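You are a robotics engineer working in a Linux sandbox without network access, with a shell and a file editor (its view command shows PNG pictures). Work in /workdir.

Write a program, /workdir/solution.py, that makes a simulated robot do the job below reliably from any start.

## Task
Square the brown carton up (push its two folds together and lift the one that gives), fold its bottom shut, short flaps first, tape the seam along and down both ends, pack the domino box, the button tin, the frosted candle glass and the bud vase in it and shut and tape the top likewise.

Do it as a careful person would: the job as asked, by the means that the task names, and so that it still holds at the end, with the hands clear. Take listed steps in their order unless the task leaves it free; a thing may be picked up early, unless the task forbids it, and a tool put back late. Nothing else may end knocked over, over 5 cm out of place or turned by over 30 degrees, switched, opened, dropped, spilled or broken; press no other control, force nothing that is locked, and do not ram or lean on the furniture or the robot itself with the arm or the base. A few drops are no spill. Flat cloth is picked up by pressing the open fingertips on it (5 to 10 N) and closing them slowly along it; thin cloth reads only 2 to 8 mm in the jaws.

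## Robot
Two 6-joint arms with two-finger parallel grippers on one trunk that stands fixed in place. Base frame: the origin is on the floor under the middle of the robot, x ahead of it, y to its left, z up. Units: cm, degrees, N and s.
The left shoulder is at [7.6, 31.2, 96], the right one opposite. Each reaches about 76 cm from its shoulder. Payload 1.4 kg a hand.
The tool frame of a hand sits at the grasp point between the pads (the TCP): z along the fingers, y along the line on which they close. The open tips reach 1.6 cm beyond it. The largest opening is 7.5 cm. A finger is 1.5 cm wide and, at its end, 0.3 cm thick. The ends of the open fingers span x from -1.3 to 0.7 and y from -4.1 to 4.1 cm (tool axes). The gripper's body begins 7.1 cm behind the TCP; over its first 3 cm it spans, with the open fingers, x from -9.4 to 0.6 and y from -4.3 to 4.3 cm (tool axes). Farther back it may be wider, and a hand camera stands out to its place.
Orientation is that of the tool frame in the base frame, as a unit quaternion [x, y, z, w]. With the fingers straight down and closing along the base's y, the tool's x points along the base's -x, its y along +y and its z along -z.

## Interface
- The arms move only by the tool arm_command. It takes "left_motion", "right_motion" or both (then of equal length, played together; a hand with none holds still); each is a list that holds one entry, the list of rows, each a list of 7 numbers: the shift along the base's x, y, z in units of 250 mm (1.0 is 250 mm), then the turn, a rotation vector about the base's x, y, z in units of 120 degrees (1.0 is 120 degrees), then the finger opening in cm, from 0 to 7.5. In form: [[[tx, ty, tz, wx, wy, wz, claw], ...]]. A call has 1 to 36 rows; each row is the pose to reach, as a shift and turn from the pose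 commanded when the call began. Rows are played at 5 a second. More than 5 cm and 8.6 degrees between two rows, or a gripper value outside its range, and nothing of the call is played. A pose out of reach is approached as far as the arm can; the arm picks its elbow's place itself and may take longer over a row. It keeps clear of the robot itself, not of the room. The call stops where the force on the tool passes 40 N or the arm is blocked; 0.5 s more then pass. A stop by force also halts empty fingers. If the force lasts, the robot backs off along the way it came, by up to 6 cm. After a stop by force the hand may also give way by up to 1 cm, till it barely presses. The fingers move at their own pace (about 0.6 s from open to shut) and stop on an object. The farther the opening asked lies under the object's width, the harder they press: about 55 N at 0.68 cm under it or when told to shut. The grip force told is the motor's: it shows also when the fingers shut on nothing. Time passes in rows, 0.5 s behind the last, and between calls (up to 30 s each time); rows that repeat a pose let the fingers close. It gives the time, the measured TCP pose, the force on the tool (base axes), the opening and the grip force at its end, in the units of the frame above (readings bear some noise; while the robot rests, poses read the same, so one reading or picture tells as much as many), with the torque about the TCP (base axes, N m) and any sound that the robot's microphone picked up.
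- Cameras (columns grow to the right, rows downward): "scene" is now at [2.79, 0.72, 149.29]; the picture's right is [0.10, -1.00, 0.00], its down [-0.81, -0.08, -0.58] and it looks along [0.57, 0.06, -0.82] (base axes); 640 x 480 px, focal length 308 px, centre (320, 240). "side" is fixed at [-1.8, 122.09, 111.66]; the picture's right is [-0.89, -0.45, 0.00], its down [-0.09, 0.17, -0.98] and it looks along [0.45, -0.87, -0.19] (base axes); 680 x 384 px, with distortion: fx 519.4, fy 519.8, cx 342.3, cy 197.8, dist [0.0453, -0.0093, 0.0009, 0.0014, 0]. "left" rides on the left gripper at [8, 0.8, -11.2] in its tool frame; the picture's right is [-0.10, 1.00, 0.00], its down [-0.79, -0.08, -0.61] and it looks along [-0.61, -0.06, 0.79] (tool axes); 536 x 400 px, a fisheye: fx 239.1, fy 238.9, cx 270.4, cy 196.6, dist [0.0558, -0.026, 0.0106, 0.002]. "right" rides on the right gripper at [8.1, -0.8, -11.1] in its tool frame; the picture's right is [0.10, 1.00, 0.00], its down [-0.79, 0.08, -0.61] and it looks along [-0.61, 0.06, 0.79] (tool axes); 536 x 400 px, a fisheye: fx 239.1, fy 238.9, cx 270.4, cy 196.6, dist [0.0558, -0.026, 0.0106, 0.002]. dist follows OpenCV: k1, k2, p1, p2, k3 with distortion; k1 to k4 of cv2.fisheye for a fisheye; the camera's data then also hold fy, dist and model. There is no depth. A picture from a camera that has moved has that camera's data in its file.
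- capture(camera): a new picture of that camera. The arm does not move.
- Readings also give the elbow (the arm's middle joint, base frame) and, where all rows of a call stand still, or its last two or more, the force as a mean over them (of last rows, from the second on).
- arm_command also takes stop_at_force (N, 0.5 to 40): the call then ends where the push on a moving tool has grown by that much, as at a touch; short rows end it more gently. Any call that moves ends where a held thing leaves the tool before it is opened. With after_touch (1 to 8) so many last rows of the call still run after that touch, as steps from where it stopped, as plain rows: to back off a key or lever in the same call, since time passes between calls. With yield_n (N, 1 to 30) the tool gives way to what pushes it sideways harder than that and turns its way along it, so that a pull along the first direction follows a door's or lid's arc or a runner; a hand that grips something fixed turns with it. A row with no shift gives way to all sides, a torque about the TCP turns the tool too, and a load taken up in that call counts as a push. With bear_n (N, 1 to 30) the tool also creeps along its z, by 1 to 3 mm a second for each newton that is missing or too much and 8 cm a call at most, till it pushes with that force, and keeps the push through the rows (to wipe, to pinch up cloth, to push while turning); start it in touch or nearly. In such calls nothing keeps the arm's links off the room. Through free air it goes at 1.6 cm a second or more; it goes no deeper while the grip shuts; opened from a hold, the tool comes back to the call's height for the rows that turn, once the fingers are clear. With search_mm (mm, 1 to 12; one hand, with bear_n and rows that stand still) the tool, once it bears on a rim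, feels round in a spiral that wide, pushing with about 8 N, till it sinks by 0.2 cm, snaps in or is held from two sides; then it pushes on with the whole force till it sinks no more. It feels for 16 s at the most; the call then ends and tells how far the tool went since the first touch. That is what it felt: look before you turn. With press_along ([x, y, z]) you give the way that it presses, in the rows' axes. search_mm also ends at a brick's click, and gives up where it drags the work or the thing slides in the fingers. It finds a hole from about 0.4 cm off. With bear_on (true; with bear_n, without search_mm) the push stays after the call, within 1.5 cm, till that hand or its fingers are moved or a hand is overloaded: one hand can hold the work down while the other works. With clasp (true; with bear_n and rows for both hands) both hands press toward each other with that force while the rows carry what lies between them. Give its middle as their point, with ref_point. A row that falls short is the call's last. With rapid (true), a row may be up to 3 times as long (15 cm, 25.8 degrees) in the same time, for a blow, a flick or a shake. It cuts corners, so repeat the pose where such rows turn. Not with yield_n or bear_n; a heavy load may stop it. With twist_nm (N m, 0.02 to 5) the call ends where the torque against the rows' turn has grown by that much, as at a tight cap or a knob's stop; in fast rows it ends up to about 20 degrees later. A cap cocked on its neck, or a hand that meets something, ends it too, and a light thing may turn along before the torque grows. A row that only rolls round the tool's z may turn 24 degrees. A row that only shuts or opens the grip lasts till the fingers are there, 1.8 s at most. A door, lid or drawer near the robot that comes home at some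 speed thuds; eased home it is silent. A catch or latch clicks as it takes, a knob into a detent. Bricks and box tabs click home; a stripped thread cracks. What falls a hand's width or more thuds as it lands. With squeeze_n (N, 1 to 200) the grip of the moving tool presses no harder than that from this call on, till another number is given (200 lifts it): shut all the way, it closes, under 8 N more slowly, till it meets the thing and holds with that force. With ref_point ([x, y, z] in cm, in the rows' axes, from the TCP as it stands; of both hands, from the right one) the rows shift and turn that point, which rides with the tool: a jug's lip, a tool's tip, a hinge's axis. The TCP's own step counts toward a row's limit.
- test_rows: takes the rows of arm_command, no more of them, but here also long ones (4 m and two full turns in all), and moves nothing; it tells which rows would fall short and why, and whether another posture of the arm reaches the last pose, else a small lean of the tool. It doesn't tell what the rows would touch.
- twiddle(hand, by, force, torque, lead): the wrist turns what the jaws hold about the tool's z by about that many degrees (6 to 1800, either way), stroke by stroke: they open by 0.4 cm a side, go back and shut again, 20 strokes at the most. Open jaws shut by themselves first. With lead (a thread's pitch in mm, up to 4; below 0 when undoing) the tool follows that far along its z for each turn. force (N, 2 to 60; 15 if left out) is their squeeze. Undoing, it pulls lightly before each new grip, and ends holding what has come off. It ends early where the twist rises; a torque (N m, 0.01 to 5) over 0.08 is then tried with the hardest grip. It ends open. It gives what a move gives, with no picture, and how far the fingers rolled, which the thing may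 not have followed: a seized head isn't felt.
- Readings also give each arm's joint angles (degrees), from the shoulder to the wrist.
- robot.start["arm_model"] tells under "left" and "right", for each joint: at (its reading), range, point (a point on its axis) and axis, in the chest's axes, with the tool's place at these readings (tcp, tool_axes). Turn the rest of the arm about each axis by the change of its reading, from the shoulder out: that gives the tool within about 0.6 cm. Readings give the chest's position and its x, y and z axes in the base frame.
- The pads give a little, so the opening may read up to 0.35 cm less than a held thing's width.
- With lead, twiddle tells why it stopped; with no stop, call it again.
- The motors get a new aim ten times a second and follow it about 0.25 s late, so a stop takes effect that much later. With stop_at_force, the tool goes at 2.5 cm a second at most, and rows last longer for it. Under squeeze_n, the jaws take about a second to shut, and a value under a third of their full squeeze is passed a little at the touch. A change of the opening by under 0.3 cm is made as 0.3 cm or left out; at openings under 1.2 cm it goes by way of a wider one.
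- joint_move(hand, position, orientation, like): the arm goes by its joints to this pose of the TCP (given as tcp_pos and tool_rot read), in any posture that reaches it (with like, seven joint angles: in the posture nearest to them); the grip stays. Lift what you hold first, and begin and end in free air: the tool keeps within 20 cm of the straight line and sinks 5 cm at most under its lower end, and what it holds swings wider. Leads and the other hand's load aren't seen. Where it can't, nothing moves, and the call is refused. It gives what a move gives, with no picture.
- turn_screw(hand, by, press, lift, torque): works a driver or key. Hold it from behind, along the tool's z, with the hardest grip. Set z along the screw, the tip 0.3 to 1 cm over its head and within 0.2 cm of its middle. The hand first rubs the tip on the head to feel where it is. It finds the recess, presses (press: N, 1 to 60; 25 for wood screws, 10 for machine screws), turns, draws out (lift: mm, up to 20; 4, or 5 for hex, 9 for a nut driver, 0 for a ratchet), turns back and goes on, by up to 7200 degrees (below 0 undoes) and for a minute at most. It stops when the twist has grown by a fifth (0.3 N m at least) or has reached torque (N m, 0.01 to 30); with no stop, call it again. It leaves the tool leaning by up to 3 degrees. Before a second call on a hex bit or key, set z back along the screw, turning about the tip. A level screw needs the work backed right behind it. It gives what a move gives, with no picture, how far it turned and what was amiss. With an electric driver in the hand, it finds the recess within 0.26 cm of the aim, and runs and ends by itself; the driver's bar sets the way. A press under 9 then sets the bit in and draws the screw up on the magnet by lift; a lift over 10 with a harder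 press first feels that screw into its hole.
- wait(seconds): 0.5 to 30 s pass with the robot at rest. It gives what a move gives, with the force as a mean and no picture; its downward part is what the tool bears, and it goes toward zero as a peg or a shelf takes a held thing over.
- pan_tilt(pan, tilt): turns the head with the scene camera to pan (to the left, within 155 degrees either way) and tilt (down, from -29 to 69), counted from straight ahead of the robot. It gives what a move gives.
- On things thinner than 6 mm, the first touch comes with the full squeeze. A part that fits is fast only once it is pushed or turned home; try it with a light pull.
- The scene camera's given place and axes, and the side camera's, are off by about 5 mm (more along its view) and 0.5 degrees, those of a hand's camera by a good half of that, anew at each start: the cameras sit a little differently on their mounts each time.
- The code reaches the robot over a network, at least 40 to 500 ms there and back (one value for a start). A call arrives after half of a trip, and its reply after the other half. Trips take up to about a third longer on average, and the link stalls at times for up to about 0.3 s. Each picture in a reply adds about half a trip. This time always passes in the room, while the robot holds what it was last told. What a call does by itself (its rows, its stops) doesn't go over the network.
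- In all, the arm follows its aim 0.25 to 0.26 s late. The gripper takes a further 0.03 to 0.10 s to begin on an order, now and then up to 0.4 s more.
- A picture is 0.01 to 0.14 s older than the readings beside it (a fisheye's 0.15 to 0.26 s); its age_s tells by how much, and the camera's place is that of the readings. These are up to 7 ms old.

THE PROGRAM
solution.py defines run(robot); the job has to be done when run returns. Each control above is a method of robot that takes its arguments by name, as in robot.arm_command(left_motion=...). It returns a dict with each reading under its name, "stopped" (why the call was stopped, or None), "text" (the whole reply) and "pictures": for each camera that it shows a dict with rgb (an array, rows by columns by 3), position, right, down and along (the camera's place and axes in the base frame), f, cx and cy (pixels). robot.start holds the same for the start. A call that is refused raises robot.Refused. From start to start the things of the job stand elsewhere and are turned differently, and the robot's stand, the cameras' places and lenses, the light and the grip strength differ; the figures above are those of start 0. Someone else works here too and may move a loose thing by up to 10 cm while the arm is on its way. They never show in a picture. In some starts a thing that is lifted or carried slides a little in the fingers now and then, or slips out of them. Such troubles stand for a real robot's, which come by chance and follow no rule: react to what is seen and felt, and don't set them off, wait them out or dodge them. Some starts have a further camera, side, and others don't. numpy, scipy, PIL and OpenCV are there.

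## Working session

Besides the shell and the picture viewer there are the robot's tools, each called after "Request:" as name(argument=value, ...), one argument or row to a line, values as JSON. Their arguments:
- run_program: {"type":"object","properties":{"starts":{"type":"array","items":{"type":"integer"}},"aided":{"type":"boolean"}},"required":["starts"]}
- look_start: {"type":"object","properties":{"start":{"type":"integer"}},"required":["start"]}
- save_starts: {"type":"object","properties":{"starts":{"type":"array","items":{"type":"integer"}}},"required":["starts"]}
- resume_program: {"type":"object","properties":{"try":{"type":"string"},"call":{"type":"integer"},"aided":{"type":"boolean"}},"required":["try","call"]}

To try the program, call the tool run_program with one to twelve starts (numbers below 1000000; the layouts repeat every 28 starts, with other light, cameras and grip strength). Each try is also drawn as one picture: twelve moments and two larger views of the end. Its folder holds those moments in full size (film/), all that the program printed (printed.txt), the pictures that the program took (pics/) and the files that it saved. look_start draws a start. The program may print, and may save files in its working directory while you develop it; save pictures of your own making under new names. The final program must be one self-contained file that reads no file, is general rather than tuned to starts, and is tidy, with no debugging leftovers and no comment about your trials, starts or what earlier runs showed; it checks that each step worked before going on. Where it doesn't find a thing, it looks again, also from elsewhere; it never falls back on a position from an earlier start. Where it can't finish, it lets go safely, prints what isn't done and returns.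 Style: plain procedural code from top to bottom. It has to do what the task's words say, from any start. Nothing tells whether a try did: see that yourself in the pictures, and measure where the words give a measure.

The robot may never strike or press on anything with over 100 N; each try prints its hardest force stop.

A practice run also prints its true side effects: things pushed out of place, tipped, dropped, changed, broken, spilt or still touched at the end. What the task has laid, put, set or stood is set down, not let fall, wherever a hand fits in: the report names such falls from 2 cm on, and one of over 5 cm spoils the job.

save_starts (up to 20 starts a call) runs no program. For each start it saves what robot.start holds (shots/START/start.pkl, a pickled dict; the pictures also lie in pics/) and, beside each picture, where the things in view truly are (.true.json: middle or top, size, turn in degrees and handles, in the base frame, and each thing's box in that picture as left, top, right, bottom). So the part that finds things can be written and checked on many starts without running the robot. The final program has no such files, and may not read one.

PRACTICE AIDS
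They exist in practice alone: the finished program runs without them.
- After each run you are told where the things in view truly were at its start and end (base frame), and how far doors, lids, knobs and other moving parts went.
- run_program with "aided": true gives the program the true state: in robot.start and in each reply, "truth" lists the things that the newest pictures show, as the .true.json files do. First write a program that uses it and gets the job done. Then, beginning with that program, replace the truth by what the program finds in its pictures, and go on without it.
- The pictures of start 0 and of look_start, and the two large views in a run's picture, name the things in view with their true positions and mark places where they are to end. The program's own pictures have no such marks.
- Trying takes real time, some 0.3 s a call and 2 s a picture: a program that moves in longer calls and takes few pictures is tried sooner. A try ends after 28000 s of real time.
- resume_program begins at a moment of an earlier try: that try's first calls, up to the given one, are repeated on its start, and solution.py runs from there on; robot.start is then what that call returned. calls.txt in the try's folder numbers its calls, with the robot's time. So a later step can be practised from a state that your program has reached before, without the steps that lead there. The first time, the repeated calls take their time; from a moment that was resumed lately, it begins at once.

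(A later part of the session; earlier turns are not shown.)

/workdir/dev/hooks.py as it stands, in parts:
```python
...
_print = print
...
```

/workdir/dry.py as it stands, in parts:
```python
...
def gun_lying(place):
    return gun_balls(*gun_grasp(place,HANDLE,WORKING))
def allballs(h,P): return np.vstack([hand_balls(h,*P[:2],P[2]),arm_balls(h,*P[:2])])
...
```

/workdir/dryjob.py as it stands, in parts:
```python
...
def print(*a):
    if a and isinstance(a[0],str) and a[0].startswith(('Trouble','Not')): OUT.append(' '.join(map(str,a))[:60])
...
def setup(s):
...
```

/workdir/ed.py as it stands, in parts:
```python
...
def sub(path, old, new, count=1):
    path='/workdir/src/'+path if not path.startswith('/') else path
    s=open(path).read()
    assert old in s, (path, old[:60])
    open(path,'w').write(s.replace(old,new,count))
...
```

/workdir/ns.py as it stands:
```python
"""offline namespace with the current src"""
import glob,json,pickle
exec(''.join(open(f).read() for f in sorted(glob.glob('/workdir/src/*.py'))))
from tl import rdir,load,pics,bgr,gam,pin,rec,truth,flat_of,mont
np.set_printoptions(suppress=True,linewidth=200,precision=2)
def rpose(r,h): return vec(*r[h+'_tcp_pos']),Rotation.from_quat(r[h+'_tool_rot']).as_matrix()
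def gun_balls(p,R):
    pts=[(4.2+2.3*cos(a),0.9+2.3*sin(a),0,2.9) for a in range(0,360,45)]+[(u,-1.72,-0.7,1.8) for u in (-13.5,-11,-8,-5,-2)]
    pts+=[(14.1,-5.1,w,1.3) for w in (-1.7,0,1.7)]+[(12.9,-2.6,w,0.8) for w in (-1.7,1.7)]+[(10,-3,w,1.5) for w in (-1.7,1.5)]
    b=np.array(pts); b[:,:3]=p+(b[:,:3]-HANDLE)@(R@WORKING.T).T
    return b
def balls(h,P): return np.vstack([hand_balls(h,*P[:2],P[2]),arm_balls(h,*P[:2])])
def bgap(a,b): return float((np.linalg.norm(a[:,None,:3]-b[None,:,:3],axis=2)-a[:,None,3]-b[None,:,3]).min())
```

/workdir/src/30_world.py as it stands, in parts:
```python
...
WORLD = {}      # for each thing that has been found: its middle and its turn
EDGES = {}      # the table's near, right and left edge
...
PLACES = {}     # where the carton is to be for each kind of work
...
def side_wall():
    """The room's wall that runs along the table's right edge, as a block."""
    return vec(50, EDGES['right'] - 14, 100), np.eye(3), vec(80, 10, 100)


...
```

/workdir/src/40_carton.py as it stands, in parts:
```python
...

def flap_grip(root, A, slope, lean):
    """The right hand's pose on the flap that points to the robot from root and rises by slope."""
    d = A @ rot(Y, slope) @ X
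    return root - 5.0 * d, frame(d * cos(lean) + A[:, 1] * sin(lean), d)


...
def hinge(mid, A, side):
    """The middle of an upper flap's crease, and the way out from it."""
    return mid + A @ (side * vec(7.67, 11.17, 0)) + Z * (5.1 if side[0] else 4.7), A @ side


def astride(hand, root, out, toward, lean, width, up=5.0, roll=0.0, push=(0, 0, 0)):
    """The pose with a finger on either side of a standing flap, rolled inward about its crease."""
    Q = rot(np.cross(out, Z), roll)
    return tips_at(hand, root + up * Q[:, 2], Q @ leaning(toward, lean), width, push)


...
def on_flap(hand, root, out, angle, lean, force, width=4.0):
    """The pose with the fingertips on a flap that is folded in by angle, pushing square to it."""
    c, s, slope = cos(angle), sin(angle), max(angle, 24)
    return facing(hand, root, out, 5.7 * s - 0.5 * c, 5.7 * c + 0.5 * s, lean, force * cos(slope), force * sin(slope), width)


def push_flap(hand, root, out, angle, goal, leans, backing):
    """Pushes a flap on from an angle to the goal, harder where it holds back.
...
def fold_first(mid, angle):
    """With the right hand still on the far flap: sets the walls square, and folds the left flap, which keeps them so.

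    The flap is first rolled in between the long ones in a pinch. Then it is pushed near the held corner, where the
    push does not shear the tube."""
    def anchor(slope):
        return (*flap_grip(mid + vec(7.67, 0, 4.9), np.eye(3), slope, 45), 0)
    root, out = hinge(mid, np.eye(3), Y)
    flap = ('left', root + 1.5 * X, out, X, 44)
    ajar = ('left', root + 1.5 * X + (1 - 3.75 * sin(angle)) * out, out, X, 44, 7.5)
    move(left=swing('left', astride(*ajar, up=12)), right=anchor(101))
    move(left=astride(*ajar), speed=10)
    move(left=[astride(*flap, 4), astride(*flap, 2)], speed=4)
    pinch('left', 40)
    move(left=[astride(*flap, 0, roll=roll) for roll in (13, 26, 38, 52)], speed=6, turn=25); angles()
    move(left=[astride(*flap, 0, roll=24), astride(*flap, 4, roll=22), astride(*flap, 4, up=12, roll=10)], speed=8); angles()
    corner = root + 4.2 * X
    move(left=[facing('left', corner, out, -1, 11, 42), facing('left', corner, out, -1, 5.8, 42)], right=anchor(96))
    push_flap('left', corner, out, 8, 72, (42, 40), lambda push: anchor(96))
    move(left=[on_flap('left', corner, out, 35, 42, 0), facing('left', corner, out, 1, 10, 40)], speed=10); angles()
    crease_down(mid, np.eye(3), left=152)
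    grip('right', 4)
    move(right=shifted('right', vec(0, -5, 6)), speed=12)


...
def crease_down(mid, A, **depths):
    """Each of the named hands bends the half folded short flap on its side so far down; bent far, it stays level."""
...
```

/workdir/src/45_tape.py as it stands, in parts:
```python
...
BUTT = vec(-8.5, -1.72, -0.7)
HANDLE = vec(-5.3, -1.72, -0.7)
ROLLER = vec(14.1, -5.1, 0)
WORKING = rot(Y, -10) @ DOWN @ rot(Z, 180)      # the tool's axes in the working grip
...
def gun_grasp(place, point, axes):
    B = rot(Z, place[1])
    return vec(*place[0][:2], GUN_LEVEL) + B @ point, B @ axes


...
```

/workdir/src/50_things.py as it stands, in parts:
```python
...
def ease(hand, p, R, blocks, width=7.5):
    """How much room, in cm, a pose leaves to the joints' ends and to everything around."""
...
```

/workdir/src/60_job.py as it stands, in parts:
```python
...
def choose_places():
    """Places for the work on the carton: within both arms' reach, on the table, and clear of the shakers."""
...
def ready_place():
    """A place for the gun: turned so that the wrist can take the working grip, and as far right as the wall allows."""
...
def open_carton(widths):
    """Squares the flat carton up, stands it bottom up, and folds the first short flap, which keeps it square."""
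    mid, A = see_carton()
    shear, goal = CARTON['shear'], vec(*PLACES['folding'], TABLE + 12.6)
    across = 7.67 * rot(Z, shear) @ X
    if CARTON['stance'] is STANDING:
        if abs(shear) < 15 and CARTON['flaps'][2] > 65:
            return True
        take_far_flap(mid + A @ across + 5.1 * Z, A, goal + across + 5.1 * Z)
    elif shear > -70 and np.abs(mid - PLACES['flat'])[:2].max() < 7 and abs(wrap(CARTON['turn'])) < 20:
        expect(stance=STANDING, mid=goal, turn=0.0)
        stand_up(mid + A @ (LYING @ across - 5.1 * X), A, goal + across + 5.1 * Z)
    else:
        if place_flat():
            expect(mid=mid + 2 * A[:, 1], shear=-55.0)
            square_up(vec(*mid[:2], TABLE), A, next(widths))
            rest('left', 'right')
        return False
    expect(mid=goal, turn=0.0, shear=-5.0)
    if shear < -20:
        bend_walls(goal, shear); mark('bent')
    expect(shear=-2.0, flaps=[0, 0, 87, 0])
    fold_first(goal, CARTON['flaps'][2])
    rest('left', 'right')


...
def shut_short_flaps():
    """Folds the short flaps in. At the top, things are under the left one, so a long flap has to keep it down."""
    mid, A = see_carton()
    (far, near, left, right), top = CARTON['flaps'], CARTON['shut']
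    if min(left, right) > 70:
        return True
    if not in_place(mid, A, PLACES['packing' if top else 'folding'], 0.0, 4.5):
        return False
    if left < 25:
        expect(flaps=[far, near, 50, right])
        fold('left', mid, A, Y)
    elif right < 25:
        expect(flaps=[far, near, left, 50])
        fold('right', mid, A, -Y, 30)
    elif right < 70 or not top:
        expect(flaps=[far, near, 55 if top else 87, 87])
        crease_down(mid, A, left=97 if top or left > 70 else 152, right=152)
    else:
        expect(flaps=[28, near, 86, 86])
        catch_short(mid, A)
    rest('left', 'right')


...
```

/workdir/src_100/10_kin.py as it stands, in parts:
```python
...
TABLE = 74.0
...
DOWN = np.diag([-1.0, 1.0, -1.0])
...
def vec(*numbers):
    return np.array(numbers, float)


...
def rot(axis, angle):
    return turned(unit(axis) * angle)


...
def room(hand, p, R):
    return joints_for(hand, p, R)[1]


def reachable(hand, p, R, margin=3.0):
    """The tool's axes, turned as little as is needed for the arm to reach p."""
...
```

```bash
cd /workdir && grep -n -A22 'def fold_first' src_100/40_carton.py; grep -n -A8 'def on_flap' src_100/40_carton.py; cat build.py; cat dev/hooks.py | head -120; cat dev/main.py
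```

```text
119:def fold_first(mid):
120-    """With the right hand still on the far flap: sets the walls square, and folds the left flap, which keeps them so."""
121-    root, out = hinge(mid, np.eye(3), Y)
122-    flap = ('left', root + 1.5 * X, out, X, 44)
123-    ajar = ('left', root + 1.5 * X + 2 * out, out, X, 44, 7.5)
124-    move(left=swing('left', astride(*ajar, up=12)))
125-    move(left=astride(*ajar), speed=10)
126-    move(left=[astride(*flap, 4), astride(*flap, 2)], speed=4)
127-    grip('left', 0, 40); angles()
128-    move(left=[astride(*flap, 0, roll=roll) for roll in (13, 26, 38, 48)], speed=6, turn=25); angles()
129-    move(left=[astride(*flap, 0, roll=22), astride(*flap, 4, roll=20), astride(*flap, 4, up=12, roll=10)], speed=8); angles()
130-    move(left=[facing('left', root + 3.5 * X, out, 0, 11, 45, width=0), facing('left', root + 3.5 * X, out, 0.7, 6, 45, width=0)])
131-    move(left=facing('left', root + 6.8 * X, out, 1.0, 5.8, 45, width=0), speed=5); angles()
132-    steps = ((30, 45, 2, 6.7), (45, 45, 3, 6.4), (60, 42, 4, 5.8), (75, 40, 4, 5), (92, 38, 4, 4), (110, 33, 4, 3))
133-    for angle, lean, force, far in steps:
134-        move(left=on_flap('left', root + far * X, out, angle, lean, force, 0), speed=5); angles()
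135-    move(left=[on_flap('left', root + 3 * X, out, 60, 40, 0, 0), facing('left', root, out, -3, 10, 45)], speed=12); angles()
136-
137-
138-def fold(hand, mid, A, side, lean=42):
139-    """Pushes a flap over with one hand while the other, at this lean, backs the opposite wall."""
140-    other, (root, out), wall = OTHER[hand], hinge(mid, A, side), hinge(mid, A, -side)
141-    above, beside = facing(other, *wall, -4.5, 11, lean, width=6), facing(other, *wall, -3, -1.2, lean, width=6)
98:def on_flap(hand, root, out, angle, lean, force, width=4.0):
99-    """The pose with the fingertips on a flap that is folded in by angle."""
100-    c, s = cos(angle), sin(angle)
101-    return facing(hand, root, out, 5.5 * s - 0.5 * c, 5.5 * c + 0.5 * s, lean, force * c, force * s, width)
102-
103-
104-def bend_walls(mid, shear):
105-    """With the right hand still on the far flap: takes the near one, and bends the walls over so that they stay open."""
106-    def holds(shear, force=0.0, width=0.0, up=5.0):
"""build.py main.py [run call]: solution.py = src + hooks + dev overrides + main; build.py final: src alone."""
import sys, glob, pickle, base64, os
src = ''.join(open(f).read() for f in sorted(glob.glob('/workdir/src/*.py')))
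if sys.argv[1] != 'final':
    res = None
    if len(sys.argv) > 2:
        d = '/workdir/runs/' + sys.argv[2]
        d = d if os.path.isdir(d) else sorted(glob.glob(d + '*'))[0]
        f = open(d + '/rec.pkl', 'rb'); hit = None
        while True:
            try: e = pickle.load(f)
            except EOFError: break
            if e['n'] == int(sys.argv[3]): hit = e
        assert hit, 'no such call'
        res = base64.b64encode(pickle.dumps({k: hit[k] for k in ('n', 'aim', 'truth', 'state') if k in hit})).decode()
    src += open('/workdir/dev/hooks.py').read() + '\nRESUME = %r\n' % res + ''.join(open(f).read() for f in os.environ.get('EXTRA', '').split()) + open(sys.argv[1]).read()
open('/workdir/solution.py', 'w').write(src)
compile(src, 'solution.py', 'exec')


# ================================================================ development hooks (not in the final program)
import json, pickle, traceback
np.set_printoptions(suppress=True, linewidth=250, precision=1)
DEV = {'n': 0, 'truth': {}, 'fresh': {}}
_log = open('log.txt', 'w')
_print = print


def print(*a):
    _log.write(' '.join(('%.1f' % x) if isinstance(x, (float, np.floating)) else str(x) for x in a) + '\n')
    _log.flush()


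def _note(r):
    if r.get('truth') is not None:
        DEV['fresh'] = {t['name']: t for t in r['truth']}
        DEV['truth'].update(DEV['fresh'])


_STATE = ('AIM', 'SENT', 'HEADING', 'LAG', 'WORLD', 'LOAD', 'EDGES', 'CARTON', 'PLACES', 'PACKED', 'GREEN', 'OFFSET', 'SIZE', 'TRIED', 'TAKEN', 'GUESSES', 'STEP')
STEP = {'done': 0, 'at': 0}
_call = call


def _keep():
    with open('rec.pkl', 'ab') as f:
        pickle.dump({'n': DEV['n'], 'aim': AIM, 'r': {k: v for k, v in LINK['reply'].items() if k != 'pictures'}, 'truth': DEV['truth'], 'fresh': list(DEV['fresh']),
                     'state': {k: globals()[k] for k in _STATE if k in globals()}}, f)


def call(name, **kw):
    r = _call(name, **kw)
    DEV['n'] += 1
    _note(r)
    if name == 'arm_command':
        s = '#%d t=%.0f' % (DEV['n'], r['time'])
        for h in SIDE:
            if h + '_motion' in kw:
                p, R = pose(h)
                s += ' | %s %s e%s r%s F%s g%.2f' % (h[0].upper(), p, p - AIM[h][0], rotvec(R @ AIM[h][1].T).round(0), felt(h).round(0), opening(h))
        extra = [l[:150] for l in r['text'].split('\n') if not l.startswith(('left_', 'right_', 'time', 'chest', 'head', 'left joints', 'right joints', 'stop'))]
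        print(s, (r['stopped'] or '')[:90], extra or '')
    else:
        print('#%d %s %s' % (DEV['n'], name, kw.get('camera', '')))
        _keep()
    return r


_move = move


def move(*a, **kw):
    try:
        return _move(*a, **kw)
    finally:
        _keep()


def mark(tag):
    print('MARK', tag, DEV['n'], 't=%.0f' % LINK['reply']['time'])
    _keep()


def angles(tag=''):
    T = DEV['fresh']
    if not T:
        return
    f = lambda n: '%.0f' % T['brown carton ' + n]['now'] if 'brown carton ' + n in T else '-'
    w = [('%.1f' % (T[n]['now'] if 'back' not in n else 180 - T[n]['now'])) for n in T if 'wall' in n][:1]
    b = true_box() if 'brown carton' in T and 'brown carton back wall' in T else None
    if not w:
        return
    print('   ', tag, 'wall', *w, 'bot', *[f(s + ' bottom flap') for s in ('front', 'back', 'left', 'right')], *(['top'] + [f(s + ' top flap') for s in ('front', 'back', 'left', 'right')] if CARTON.get('shut') else []),
          *([b[0], b[1]] if b else []))


def true_box(near=0):
    T = DEV['truth']
    if 'brown carton back wall' not in T or 'brown carton' not in T:
        return None
    a, b = vec(*T['brown carton']['centre']), vec(*T['brown carton back wall']['centre'])
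    return (a + b) / 2, near + wrap(bearing(b - a) - near, 180)


def tell(*names):
    for n, t in sorted(DEV['truth'].items()):
        if any(k in n + '$' for k in names):
            print('   ', n, *[('%s=%s' % (k[0], t[k])) for k in ('centre', 'yaw', 'tilt', 'now') if k in t])


def snap(camera):
    return call('capture', camera=camera)['pictures'][camera]


def dev_begin(robot):
    begin(robot)
    _note(robot.start)
    if RESUME:
        import base64
        e = pickle.loads(base64.b64decode(RESUME))
        DEV['n'] = e['n']
        DEV['truth'] = {**e['truth'], **DEV['truth']}
        if 'state' in e:
            for k, v in e['state'].items():
                if k in ('PACKED', 'OFFSET', 'GUESSES'):
                    globals()[k][:] = v
                elif k in globals():
                    globals()[k].update(v)
        STEP['at'] = 0
        for c in [CARTON] + GUESSES:
            if c:
                c['stance'] = next(s for s in (LYING, STANDING, ON_END) if np.allclose(s, c['stance']))
        for h in SIDE:
            LOAD[h] = LOAD[h] if LOAD[h][0] else EMPTY


def wall(n):
    return vec(*DEV['truth']['brown carton' + n]['centre'])


run = guarded(run)
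```

```bash
cd /workdir && sed -n 120,220p dev/hooks.py; grep -v '^#' runs/101_start30/log.txt | sed -n '/open_carton/,$p' | head -70 | cut -c1-150
```

```text
    return vec(*DEV['truth']['brown carton' + n]['centre'])


def body():
    T = DEV['truth']
    if not all('brown carton' + n in T for n in ('', ' back wall', ' left wall', ' right wall')):
        return
    m = (wall('') + wall(' back wall')) / 2
    y = unit(wall(' back wall') - wall(''))
    fresh = [n for n in ('left', 'right') if 'brown carton %s wall' % n in DEV['fresh']]
    x = unit(m - wall(' left wall')) if 'right' not in fresh else unit(wall(' right wall') - m)
    print('    body', m, 'long', x.round(2).tolist(), 'across', y.round(2).tolist())


def roll_log(step, at, trim, words):
    print('ROLL', np.round(step, 1), '->', at, 'trim', trim, [t[7:] for t in words.split('\n') if 'heard' in t] or '')


def true_gun():
    t = DEV['truth']['red tape gun']
    return vec(*t['centre']), t['yaw']


def true_aside(mid, A):
    """How far the roller has to go across to be truly over the seam (from the gun's true centre and tilt)."""
    if not DEV['truth']:
        return 0.0
    t = DEV['truth']['red tape gun']
    p, R = pose('right')
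    centre = p - R @ WORKING.T @ HANDLE
    m = true_box(bearing(A[:, 0]))[0]
    off = (vec(*t['centre']) - centre) @ A[:, 0]
    lean = 90 - t['tilt']
    print('    gun', t, 'centre off', off, 'box off', (m - mid) @ A[:, 0], 'read w', (A.T @ R @ WORKING.T[:, 2]).round(3).tolist())
    return 0.0


_look = look


def look():
    shown = _look()
    T, out = DEV['fresh'], []
    for n in list(THINGS) + ['tall shaker', 'short shaker', 'tape gun']:
        t = T.get(n) or T.get('red ' + n)
        if n not in PACKED:
            e = '?' if not t or n not in WORLD else '%s%s' % ((WORLD[n][0][:2] - vec(*t['centre'][:2])).round(1).tolist(), '' if is_round(n) else ' %.0f' % wrap(WORLD[n][1] - t['yaw'], 360 if 'gun' in n else 180))
            out.append('%s%s %s' % (n.split()[0 if 'shaker' in n else -1], '' if n in shown else ' UNSEEN', e))
    print('    look', '; '.join(out))
    return shown


_see_carton = see_carton
_fit_carton = fit_carton


def fit_carton(*a, **k):
    r = _fit_carton(*a, **k)
    DEV.setdefault('fits', []).append(r)
    return r


def see_carton():
    DEV['fits'] = []
    try:
        return _see_carton()
    finally:
        b = carton_error()
        print('    see', *['%.0f/%.2f' % f[:2] for f in DEV['fits'][:3]], '(%d)' % len(DEV['fits']), vec(*CARTON['mid']), 'turn', CARTON['turn'], 'shear', CARTON['shear'], 'flaps', np.round(CARTON['flaps']).tolist(),
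              *(['ERR', *b] if b else []))
        if b:
            angles()


def carton_error():
    P = np.array([t['centre'] for n, t in DEV['fresh'].items() if 'carton' in n and 'inside' not in n])
    if len(P) < 3:
        return None
    M = carton_panels(carton_numbers())[0].mean(1)
    Q = M[np.linalg.norm(P[:, None] - M, axis=2).argmin(1)]
    p, q = (P - P.mean(0))[:, :2], (Q - Q.mean(0))[:, :2]
    return (Q - P).mean(0), np.degrees(np.arctan2((p[:, 0] * q[:, 1] - p[:, 1] * q[:, 0]).sum(), (p * q).sum())), 'max', np.linalg.norm(Q - P, axis=1).max()


_insist = insist


def insist(tries, step, *a):
    STEP['at'] += 1
    if STEP['at'] <= STEP['done']:
        return True
    if STEP['at'] > DEV.get('last', 99):
        raise SystemError('stop')
    def logged(*a):
        mark('%d %s %s' % (STEP['at'], step.__name__, a[0] if a and isinstance(a[0], str) else ''))
        try:
            return step(*a)
        except Trouble as t:
            _print('%s t=%.0f: %s' % (step.__name__, LINK['reply']['time'], str(t)[:70]))
            print('IN', ' '.join('%s:%d' % (f.name, f.lineno) for f in traceback.extract_tb(t.__traceback__)[1:-2]))
            raise
MARK 10 open_carton  98 t=154
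    see 10653/0.98 (1) [ 48.2 -10.6  74.3] turn 2.2 shear -88.7 flaps [0.0, 0.0, 0.0, 0.0]
    see 10654/0.98 (1) [ 48.2 -10.6  74.3] turn 2.2 shear -88.7 flaps [0.0, 0.0, 0.0, 0.0]
     wall 23.8 bot 0 0 0 -
     wall 88.6 bot 0 0 0 -
     wall 43.5 bot 0 0 0 -
MARK 10 open_carton  109 t=179
    see 11513/0.97 9809/0.01 (2) [48.1 -8.2 78. ] turn 3.5 shear -60.2 flaps [0.0, 0.0, 0.0, 0.0] ERR [ 0.5  0.  -0.2] 0.0 max 0.6
     wall 30.8 bot - 0 - -0 [47.7 -8.2 78.2] -86.0
     wall 30.0 bot 0 -0 0 -0 [48.5 -8.2 78.2] -85.1
     wall 23.3 bot 0 -4 0 -0 [49.2 -8.  83.8] -73.2
     wall 23.2 bot 0 -4 0 -0 [49.  -8.  83.7] -73.2
     wall 39.7 bot 0 -2 0 -0 [40.3 -5.3 89.1] -48.5
     wall 39.7 bot 0 2 0 -0 [41.2 -5.4 87.2] -48.5
     wall 39.7 bot 0 2 0 -0 [41.4 -5.3 87.2] -47.9
     wall 44.1 bot -3 -2 0 -0 [43.1 -2.  86.9] -42.9
     wall 46.3 bot -5 -2 0 -0 [43.  -2.  86.8] -42.1
     wall 130.8 bot 0 1 0 -0 [43.4 -2.  87. ] 40.5
     wall 79.0 bot -2 -1 0 -0 [43.  -1.6 86.6] -10.1
     wall 78.4 bot -2 -1 0 -0 [43.  -1.7 86.6] -10.5
MARK bent 124 t=212
     wall 88.6 bot -1 -1 1 -0 [43.  -3.3 86.7] 0.0
     wall 89.5 bot -1 -1 48 -0 [43.1 -3.8 86.6] 0.4
     wall 79.3 bot -2 -2 21 -0 [43.  -2.5 86.7] -9.0
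     wall 79.3 bot -2 -2 21 -0 [43.  -2.5 86.7] -9.3
     wall 79.3 bot -2 -2 22 -0 [43.  -2.6 86.7] -9.8
     wall 78.2 bot -3 -3 26 -0 [43.2 -2.8 86.6] -11.2
     wall 77.7 bot -4 -4 30 -0 [43.2 -2.9 86.6] -12.0
     wall 77.6 bot -6 -4 35 -0 [43.2 -2.9 86.6] -12.4
     wall 77.5 bot -7 -4 39 -0 [43.1 -2.9 86.6] -12.4
     wall 77.5 bot -9 -4 43 -0 [43.  -2.9 86.6] -12.8
     wall 37.3 bot -16 -35 21 -0 [45.3  8.2 89.1] -53.4
MARK 10 open_carton  142 t=248
    see 10624/0.96 7662/0.85 7938/0.86 (4) [43.1 12.1 86.6] turn -15.8 shear -32.9 flaps [-22.0, -18.0, 26.0, -2.0] ERR [ 0.5  0.3 -0.1] -0.7 max 0.8
     wall 58.1 bot -13 -26 21 -0
     wall 61.8 bot -13 -2 21 -0 [43.  11.2 86.8] -42.3
     wall 58.4 bot -13 -4 21 -0 [42.8 -3.7 86.9] -30.8
     wall 55.1 bot -9 -4 16 -0 [43.5 -3.  86.8] -34.1
     wall 56.0 bot -5 -2 13 -0 [43.1 -3.2 86.8] -33.8
     wall 135.0 bot 0 -4 8 -0 [42.2 -2.6 86.7] 44.5
     wall 85.6 bot -1 -3 16 -0 [42.7 -2.9 86.7] -4.5
     wall 85.0 bot -6 -3 16 -0 [42.8 -2.9 86.7] -4.5
MARK bent 155 t=279
     wall 88.8 bot -6 -3 1 -0 [42.7 -3.5 86.7] -0.4
     wall 89.6 bot -6 -3 47 -0 [42.9 -3.9 86.7] 0.0
     wall 88.8 bot -6 -4 20 -0 [42.8 -3.8 86.7] -0.4
     wall 88.6 bot -6 -4 20 -0 [42.8 -3.8 86.8] -0.4
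     wall 87.5 bot -6 -4 26 -0 [42.8 -3.8 86.8] -1.9
     wall 86.3 bot -6 -3 34 -0 [42.8 -4.  86.8] -3.3
     wall 85.9 bot -6 -4 49 -0 [42.8 -4.  86.8] -4.1
     wall 85.8 bot -6 -4 58 -0 [42.8 -4.  86.7] -4.1
     wall 85.7 bot -7 -4 73 -0 [42.8 -4.  86.7] -4.5
     wall 86.3 bot -9 -4 79 -0 [42.6 -4.1 86.7] -3.7
     wall 82.5 bot -9 -4 39 -0 [42.3 -3.3 86.8] -7.1
MARK 10 open_carton  173 t=315
    see 10934/0.92 11006/0.95 9527/0.98 (3) [42.8 -3.4 86.6] turn 0.0 shear -7.2 flaps [-10.0, -12.0, 40.0, 1.0] ERR [ 0.4  0.  -0. ] -0.3 max 0.6
     wall 82.5 bot -9 -12 39 -0
MARK 11 shut_short_flaps  174 t=315
    see 11071/0.95 (1) [42.7 -3.4 86.6] turn 0.2 shear -7.6 flaps [-11.0, -12.0, 40.0, 1.0] ERR [ 0.4  0.  -0.1] -0.2 max 0.5
     wall 82.5 bot -9 -12 39 -0
     wall 83.0 bot -9 -12 39 3 [42.2 -3.8 86.6] -5.6
     wall 87.8 bot -9 -12 39 14 [42.4 -4.  86.7] 0.0
     wall 56.1 bot -17 -15 31 16 [44.2 -3.3 86.6] -0.4
     wall 51.1 bot -18 -18 29 16 [44.5 -3.  86.6] -2.6
     wall 47.7 bot -20 -21 29 17 [44.4 -2.8 86.6] -4.5
     wall 46.0 bot -20 -25 29 11 [43.3 -1.9 86.6] -9.8
     wall 46.4 bot -20 -23 29 12 [43.3 -1.8 86.6] -10.6
     wall 61.7 bot -12 -20 27 6 [43.  -0.9 86.6] -0.7
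MARK 11 shut_short_flaps  186 t=336
    see 9661/0.90 9612/0.93 (2) [43.2 -0.9 86.6] turn 27.0 shear -29.0 flaps [-20.0, -14.0, 28.0, 42.0] ERR [ 0.2  0.3 -0.2] 1.8 max 2.3
```

```bash
cd /workdir && cat > t.py <<'EOF'
from ns import *
mid=vec(42,-3.5,86.6)
root,out=hinge(mid,np.eye(3),Y)
for slope,ly in ((96,45),(101,45),(96,52)):
  R=balls('right',(*flap_grip(mid+vec(7.67,0,4.9),np.eye(3),slope,ly),0))
  print('slope',slope,ly,'room',round(room('right',*flap_grip(mid+vec(7.67,0,4.9),np.eye(3),slope,ly))))
  for dx in (4.2,):
    for lean in (40,45,50):
      print(dx,lean,[ (a,round(bgap(R,balls('left',on_flap('left',root+dx*X,out,a,lean,f))),1)) for a,f in ((45,4),(60,5),(75,5),(88,5))])
  for dx in (0,-1.5,-2.5):
      print(dx,[ (a,round(bgap(R,balls('left',on_flap('left',root+dx*X,out,a,lean,f))),1)) for a,lean,f in ((35, 42, 0), (60, 40, 1), (80, 38, 3), (97, 36, 4), (115, 30, 4), (135, 22, 4), (152, 15, 4))])
EOF
./py t.py
```

```text
slope 96 45 room 13
4.2 40 [(45, 1.4), (60, 1.3), (75, 1.3), (88, 1.6)]
4.2 45 [(45, 2.4), (60, 2.3), (75, 2.3), (88, 2.5)]
4.2 50 [(45, 3.4), (60, 3.3), (75, 3.3), (88, 3.5)]
0 [(35, 5.2), (60, 3.8), (80, 3.8), (97, 2.7), (115, 0.9), (135, -0.6), (152, -1.1)]
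-1.5 [(35, 6.0), (60, 4.9), (80, 4.6), (97, 3.1), (115, 1.4), (135, 0.0), (152, -0.4)]
-2.5 [(35, 6.5), (60, 5.5), (80, 4.7), (97, 3.5), (115, 1.9), (135, 0.7), (152, 0.3)]
slope 101 45 room -16
4.2 40 [(45, 2.0), (60, 1.8), (75, 1.7), (88, 1.9)]
4.2 45 [(45, 2.9), (60, 2.7), (75, 2.6), (88, 2.8)]
4.2 50 [(45, 3.8), (60, 3.6), (75, 3.5), (88, 3.7)]
0 [(35, 6.0), (60, 4.9), (80, 4.5), (97, 3.1), (115, 1.4), (135, -0.0), (152, -0.5)]
-1.5 [(35, 6.9), (60, 5.9), (80, 4.8), (97, 3.7), (115, 2.1), (135, 0.9), (152, 0.5)]
-2.5 [(35, 7.5), (60, 6.7), (80, 5.1), (97, 4.1), (115, 2.7), (135, 1.7), (152, 1.3)]
slope 96 52 room 24
4.2 40 [(45, 2.6), (60, 2.2), (75, 1.9), (88, 2.0)]
4.2 45 [(45, 3.7), (60, 3.2), (75, 2.9), (88, 2.9)]
4.2 50 [(45, 4.7), (60, 4.2), (75, 3.9), (88, 3.8)]
0 [(35, 6.1), (60, 4.6), (80, 4.2), (97, 3.8), (115, 2.1), (135, 0.6), (152, -0.0)]
-1.5 [(35, 7.1), (60, 5.7), (80, 5.5), (97, 4.2), (115, 2.5), (135, 1.1), (152, 0.5)]
-2.5 [(35, 7.7), (60, 6.4), (80, 5.9), (97, 4.5), (115, 2.9), (135, 1.6), (152, 1.1)]
```

```bash
cd /workdir && cat > t.py <<'EOF'
from ed import *
f='40_carton.py'
s=open('src/'+f).read()
s=s.replace("def flap_grip(root, A, slope, lean):","def flap_grip(root, A, slope, lean=50):")
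import re
s=re.sub(r"(flap_grip\((?:[^()]|\([^()]*\))*?), 45\)",r"\1)",s)
s=s.replace("push_flap('left', corner, out, 8, 72, (42, 40), lambda push: anchor(96))","push_flap('left', corner, out, 8, 72, (43, 43), lambda push: anchor(97))")
s=s.replace("-1, 5.8, 42)], right=anchor(96))","-1, 5.8, 42)], right=anchor(97))").replace("right=anchor(101))","right=anchor(100))")
s=s.replace("crease_down(mid, np.eye(3), left=152)","crease_down(mid - 2 * X, np.eye(3), left=135)").replace("(115, 30, 4), (135, 22, 4), (152, 15, 4)","(115, 32, 4), (135, 26, 4), (152, 15, 4)")
open('src/'+f,'w').write(s)
s=open('src/60_job.py').read()
s=s.replace("CARTON['flaps'][2] > 65:","CARTON['flaps'][2] > 55:").replace("flaps=[0, 0, 87, 0])","flaps=[0, 0, 75, 0])").replace("left=97 if top or left > 70 else 152","left=97 if top else 152")
open('src/60_job.py','w').write(s)
EOF
cat ed.py; ./py t.py; grep -n 'flap_grip' src/*.py | cut -c1-190;  ./py dryjob.py 2 3
```

```text
import re
def sub(path, old, new, count=1):
    path='/workdir/src/'+path if not path.startswith('/') else path
    s=open(path).read()
    assert old in s, (path, old[:60])
    open(path,'w').write(s.replace(old,new,count))
def subfn(path, name, new):
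    path='/workdir/src/'+path if not path.startswith('/') else path
    s=open(path).read()
    m=re.search(r'^def %s\(.*?(?=^def |^# -----|^[A-Z_]+ = |\Z)'%name, s, re.S|re.M)
    assert m, name
    last=m.end()==len(s)
    s=s[:m.start()]+(new.strip('\n')+'\n\n\n' if new else '')+s[m.end():]
    open(path,'w').write(s.rstrip('\n')+'\n')
src/40_carton.py:63:def flap_grip(root, A, slope, lean=50):
src/40_carton.py:73:    B, R = A @ rot(Y, 42), flap_grip(root, A, 42)[1]
src/40_carton.py:81:    move(right=[(*flap_grip(vec(*root[:2], TABLE + 22), A, 65), 0), (*flap_grip(end + vec(-5, 0, 5), np.eye(3), 90), 0),
src/40_carton.py:82:                (*flap_grip(end + vec(-1, 0, 3), np.eye(3), 95), 0)], speed=8, turn=30); angles()
src/40_carton.py:83:    move(right=[(*flap_grip(end + by, np.eye(3), slope), 0) for by, slope in ((vec(-1, 0, 1), 97), (-0.3 * Z, 95))], speed=4); angles()
src/40_carton.py:133:    p, R = flap_grip(root, A, 90)
src/40_carton.py:138:    move(right=(*flap_grip(end, np.eye(3), 95), 0), speed=6, turn=25)
src/40_carton.py:148:                    right=(*loaded('right', *flap_grip(mid + across + 4.9 * Z, np.eye(3), 96), push), 0))
src/40_carton.py:168:        return (*flap_grip(mid + vec(7.67, 0, 4.9), np.eye(3), slope), 0)
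src/42_turn.py:35:    p, R = flap_grip(root, A, 8, 35)
src/42_turn.py:44:        move(right=(*flap_grip(*step, 35), 0), speed=8, turn=30); body()
src/42_turn.py:45:    move(right=(*flap_grip(end - 0.4 * Z, B, 92, 35), 0), speed=4); body()
2 (15, 0) ok 4s drag se:domi se:butt se:fros | tape gun/square_up@829 1.1, arms/fold_first@961 1.0
3 (0, 0) ok 5s se:domi se:bud  se:fros drag | arms/fold_first@961 1.0, tall shak/tip_over@1043 1.1
```

```bash
cd /workdir && cat src/*.py | sed -n '961p;829p;1043p' | cut -c1-160; cat > t.py <<'EOF'
from ns import *
mid=vec(42,-3.5,86.6)
root,out=hinge(mid,np.eye(3),Y)
for slope,ly in ((95,45),(100,50)):
  p,R=flap_grip(mid+vec(7.67,0,4.9),np.eye(3),slope,ly); R=reachable('right',p,R)
  R=balls('right',(p,R,0))
  for dx,lean in ((1.5,44),(1.5,50),(0,44),(0,50)):
    print(slope,ly,dx,lean,[(roll,round(bgap(R,balls('left',astride('left',root+dx*X,out,X,lean,0,roll=roll))),1)) for roll in (38,44,48,52)], round(room('left',*astride('left',root+dx*X,out,X,lean,0,roll=50)[:2])))
EOF
./py t.py
```

```text
    move(**{hand: before(hand, -0.4) for hand in SIDE}, speed=3)
    move(left=[astride(*flap, 0, roll=roll) for roll in (13, 26, 38, 52)], speed=6, turn=25); angles()
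        move(**{hand: [on_corner(hand, at, Q, *step) for at, *step in steps] for hand in SIDE}, **how)
95 45 1.5 44 [(38, 0.4), (44, 1.4), (48, 1.4), (52, 1.0)] 7
95 45 1.5 50 [(38, 0.8), (44, 1.3), (48, 2.3), (52, 2.9)] 23
95 45 0 44 [(38, 0.5), (44, 1.6), (48, 1.7), (52, 1.1)] 6
95 45 0 50 [(38, 1.2), (44, 1.7), (48, 2.5), (52, 2.9)] 22
100 50 1.5 44 [(38, -0.2), (44, 0.3), (48, 1.3), (52, 1.5)] 7
100 50 1.5 50 [(38, 0.7), (44, 0.6), (48, 0.9), (52, 1.8)] 23
100 50 0 44 [(38, 0.2), (44, 0.5), (48, 1.2), (52, 1.6)] 6
100 50 0 50 [(38, 0.9), (44, 0.7), (48, 1.2), (52, 2.2)] 22
```

```bash
cd /workdir && cat > t.py <<'EOF'
from ed import *
sub('40_carton.py',"flap = ('left', root + 1.5 * X, out, X, 44)","flap = ('left', root + 0.5 * X, out, X, 44)")
sub('40_carton.py',"ajar = ('left', root + 1.5 * X + (1","ajar = ('left', root + 0.5 * X + (1")
sub('40_carton.py',"(13, 26, 38, 52)","(13, 26, 38, 50)")
EOF
./py t.py; cat > t.py <<'EOF'
exec(open('dryjob.py').read().split("if __name__")[0])
for s in (3,15,5,2,0,19):
    de=setup(s); choose_places(); pl=ready_place()
    _print(s,de,'flat',PLACES['flat'],'ready',pl, 'roller',gun_grasp(pl,ROLLER,DOWN)[0],'roll',gun_grasp(pl,vec(4.2,.9,0),DOWN)[0],'butt',gun_grasp(pl,BUTT,DOWN)[0])
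    o=[]
    for tr in (10,20,30,40,50,60):
        best=None
        for aside in np.arange(6,20,.5):
            ahead=gun_grasp(WORLD['tape gun'], HANDLE, WORKING)[0][0]
            place=(vec(ahead, EDGES['right'] + aside, 0) - rot(Z, tr) @ HANDLE, tr)
            e=min(ease('right', p + 2 * Z, R, [side_wall()]) for p,R in [gun_grasp(place, *hold) for hold in ((HANDLE, WORKING), (BUTT, DOWN))])
            if e>2.2: best=aside;break
        o.append((tr,best))
    _print('   ',o)
EOF
./py t.py
```

```text
3 (0, 0) flat [43.5 -9.  74. ] ready (array([ 39. , -47.3,   0.7]), 24) roller [ 53.9 -46.2  76.6] roll [ 42.4 -44.7  76.6] butt [ 31.9 -52.3  75.9]
    [(10, None), (20, None), (30, np.float64(12.0)), (40, np.float64(13.0)), (50, np.float64(13.5)), (60, np.float64(14.0))]
15 (5, 0) flat [43.5 -9.  74. ] ready (array([ 43.5, -46.4,   0.7]), 30) roller [ 58.3 -43.7  76.6] roll [ 46.7 -43.5  76.6] butt [ 37.  -52.1  75.9]
    [(10, None), (20, None), (30, np.float64(11.5)), (40, np.float64(12.5)), (50, np.float64(13.0)), (60, np.float64(14.0))]
5 (10, 0) flat [43.5 -9.  74. ] ready (array([ 48.1, -46. ,   0.7]), 36) roller [ 62.5 -41.8  76.6] roll [ 51.  -42.8  76.6] butt [ 42.2 -52.4  75.9]
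    [(10, None), (20, None), (30, None), (40, np.float64(12.0)), (50, np.float64(12.5)), (60, np.float64(13.5))]
2 (15, 0) flat [45.4 -9.  74. ] ready (array([ 52.9, -45.9,   0.7]), 38) roller [ 67.2 -41.2  76.6] roll [ 55.7 -42.6  76.6] butt [ 47.3 -52.5  75.9]
    [(10, None), (20, None), (30, None), (40, np.float64(11.5)), (50, np.float64(12.5)), (60, np.float64(13.0))]
0 (15, -5) flat [ 48. -14.  74.] ready (array([ 53.2, -51.1,   0.7]), 34) roller [ 67.8 -47.5  76.6] roll [ 56.2 -48.   76.6] butt [ 47.2 -57.3  75.9]
    [(10, None), (20, None), (30, None), (40, np.float64(12.0)), (50, np.float64(13.0)), (60, np.float64(13.5))]
19 (15, -10) flat [ 48. -19.  74.] ready (array([ 52.3, -52.5,   0.7]), 46) roller [ 65.7 -45.9  76.6] roll [ 54.5 -48.8  76.6] butt [ 47.6 -59.8  75.9]
    [(10, None), (20, None), (30, None), (40, np.float64(15.0)), (50, np.float64(14.5)), (60, np.float64(15.5))]
```

```bash
cd /workdir && cat > t.py <<'EOF'
exec(open('dryjob.py').read().split("if __name__")[0])
for s in (3,15,5,2,0,19):
    de=setup(s); choose_places()
    for fx in sorted({PLACES['flat'][0], max(43.5,EDGES['near']+11.5)}):
      R=rot(X,28)@DOWN; tip=vec(fx,PLACES['flat'][1]-21.1,TABLE+.6)
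      H=allballs('right',(tip-1.5*R[:,2],R,1.3))
      o=[]
      for da in (11,13,16):
        ahead=EDGES['near']+da
        for aside, turn in itertools.product(np.arange(6, 20, 0.5), range(10, 60, 2)):
            place=(vec(ahead, EDGES['right'] + aside, 0) - rot(Z, turn) @ HANDLE, turn)
            if min(ease('right', p + 2 * Z, R, [side_wall()]) for p,R in [gun_grasp(place, *hold) for hold in ((HANDLE, WORKING), (BUTT, DOWN))])>2.2: break
        o.append('%d: %.1f %d gap %.1f'%(da,aside,turn,bgap(H,gun_lying(place))))
      _print(s,de,fx,o)
EOF
./py t.py
```

```text
3 (0, 0) 43.5 ['11: 15.0 58 gap -0.5', '13: 11.5 24 gap 3.9', '16: 11.5 24 gap 2.8']
15 (5, 0) 43.5 ['11: 11.5 24 gap 2.8', '13: 11.5 26 gap 2.5', '16: 11.5 30 gap 2.1']
5 (10, 0) 43.5 ['11: 11.5 30 gap 2.1', '13: 11.5 32 gap 2.0', '16: 11.5 34 gap 1.8']
2 (15, 0) 44.5 ['11: 11.5 34 gap 1.9', '13: 11.5 36 gap 1.7', '16: 11.5 38 gap 1.8']
2 (15, 0) 45.37682644691906 ['11: 11.5 34 gap 1.8', '13: 11.5 36 gap 1.7', '16: 11.5 38 gap 1.7']
0 (15, -5) 44.5 ['11: 11.5 30 gap 2.1', '13: 11.5 32 gap 2.0', '16: 11.5 34 gap 2.1']
0 (15, -5) 48.0 ['11: 11.5 30 gap 2.1', '13: 11.5 32 gap 2.0', '16: 11.5 34 gap 1.9']
19 (15, -10) 44.5 ['11: 11.0 24 gap 3.0', '13: 11.5 26 gap 2.5', '16: 13.5 38 gap 1.0']
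19 (15, -10) 48.0 ['11: 11.0 24 gap 3.1', '13: 11.5 26 gap 2.5', '16: 13.5 38 gap 0.8']
```

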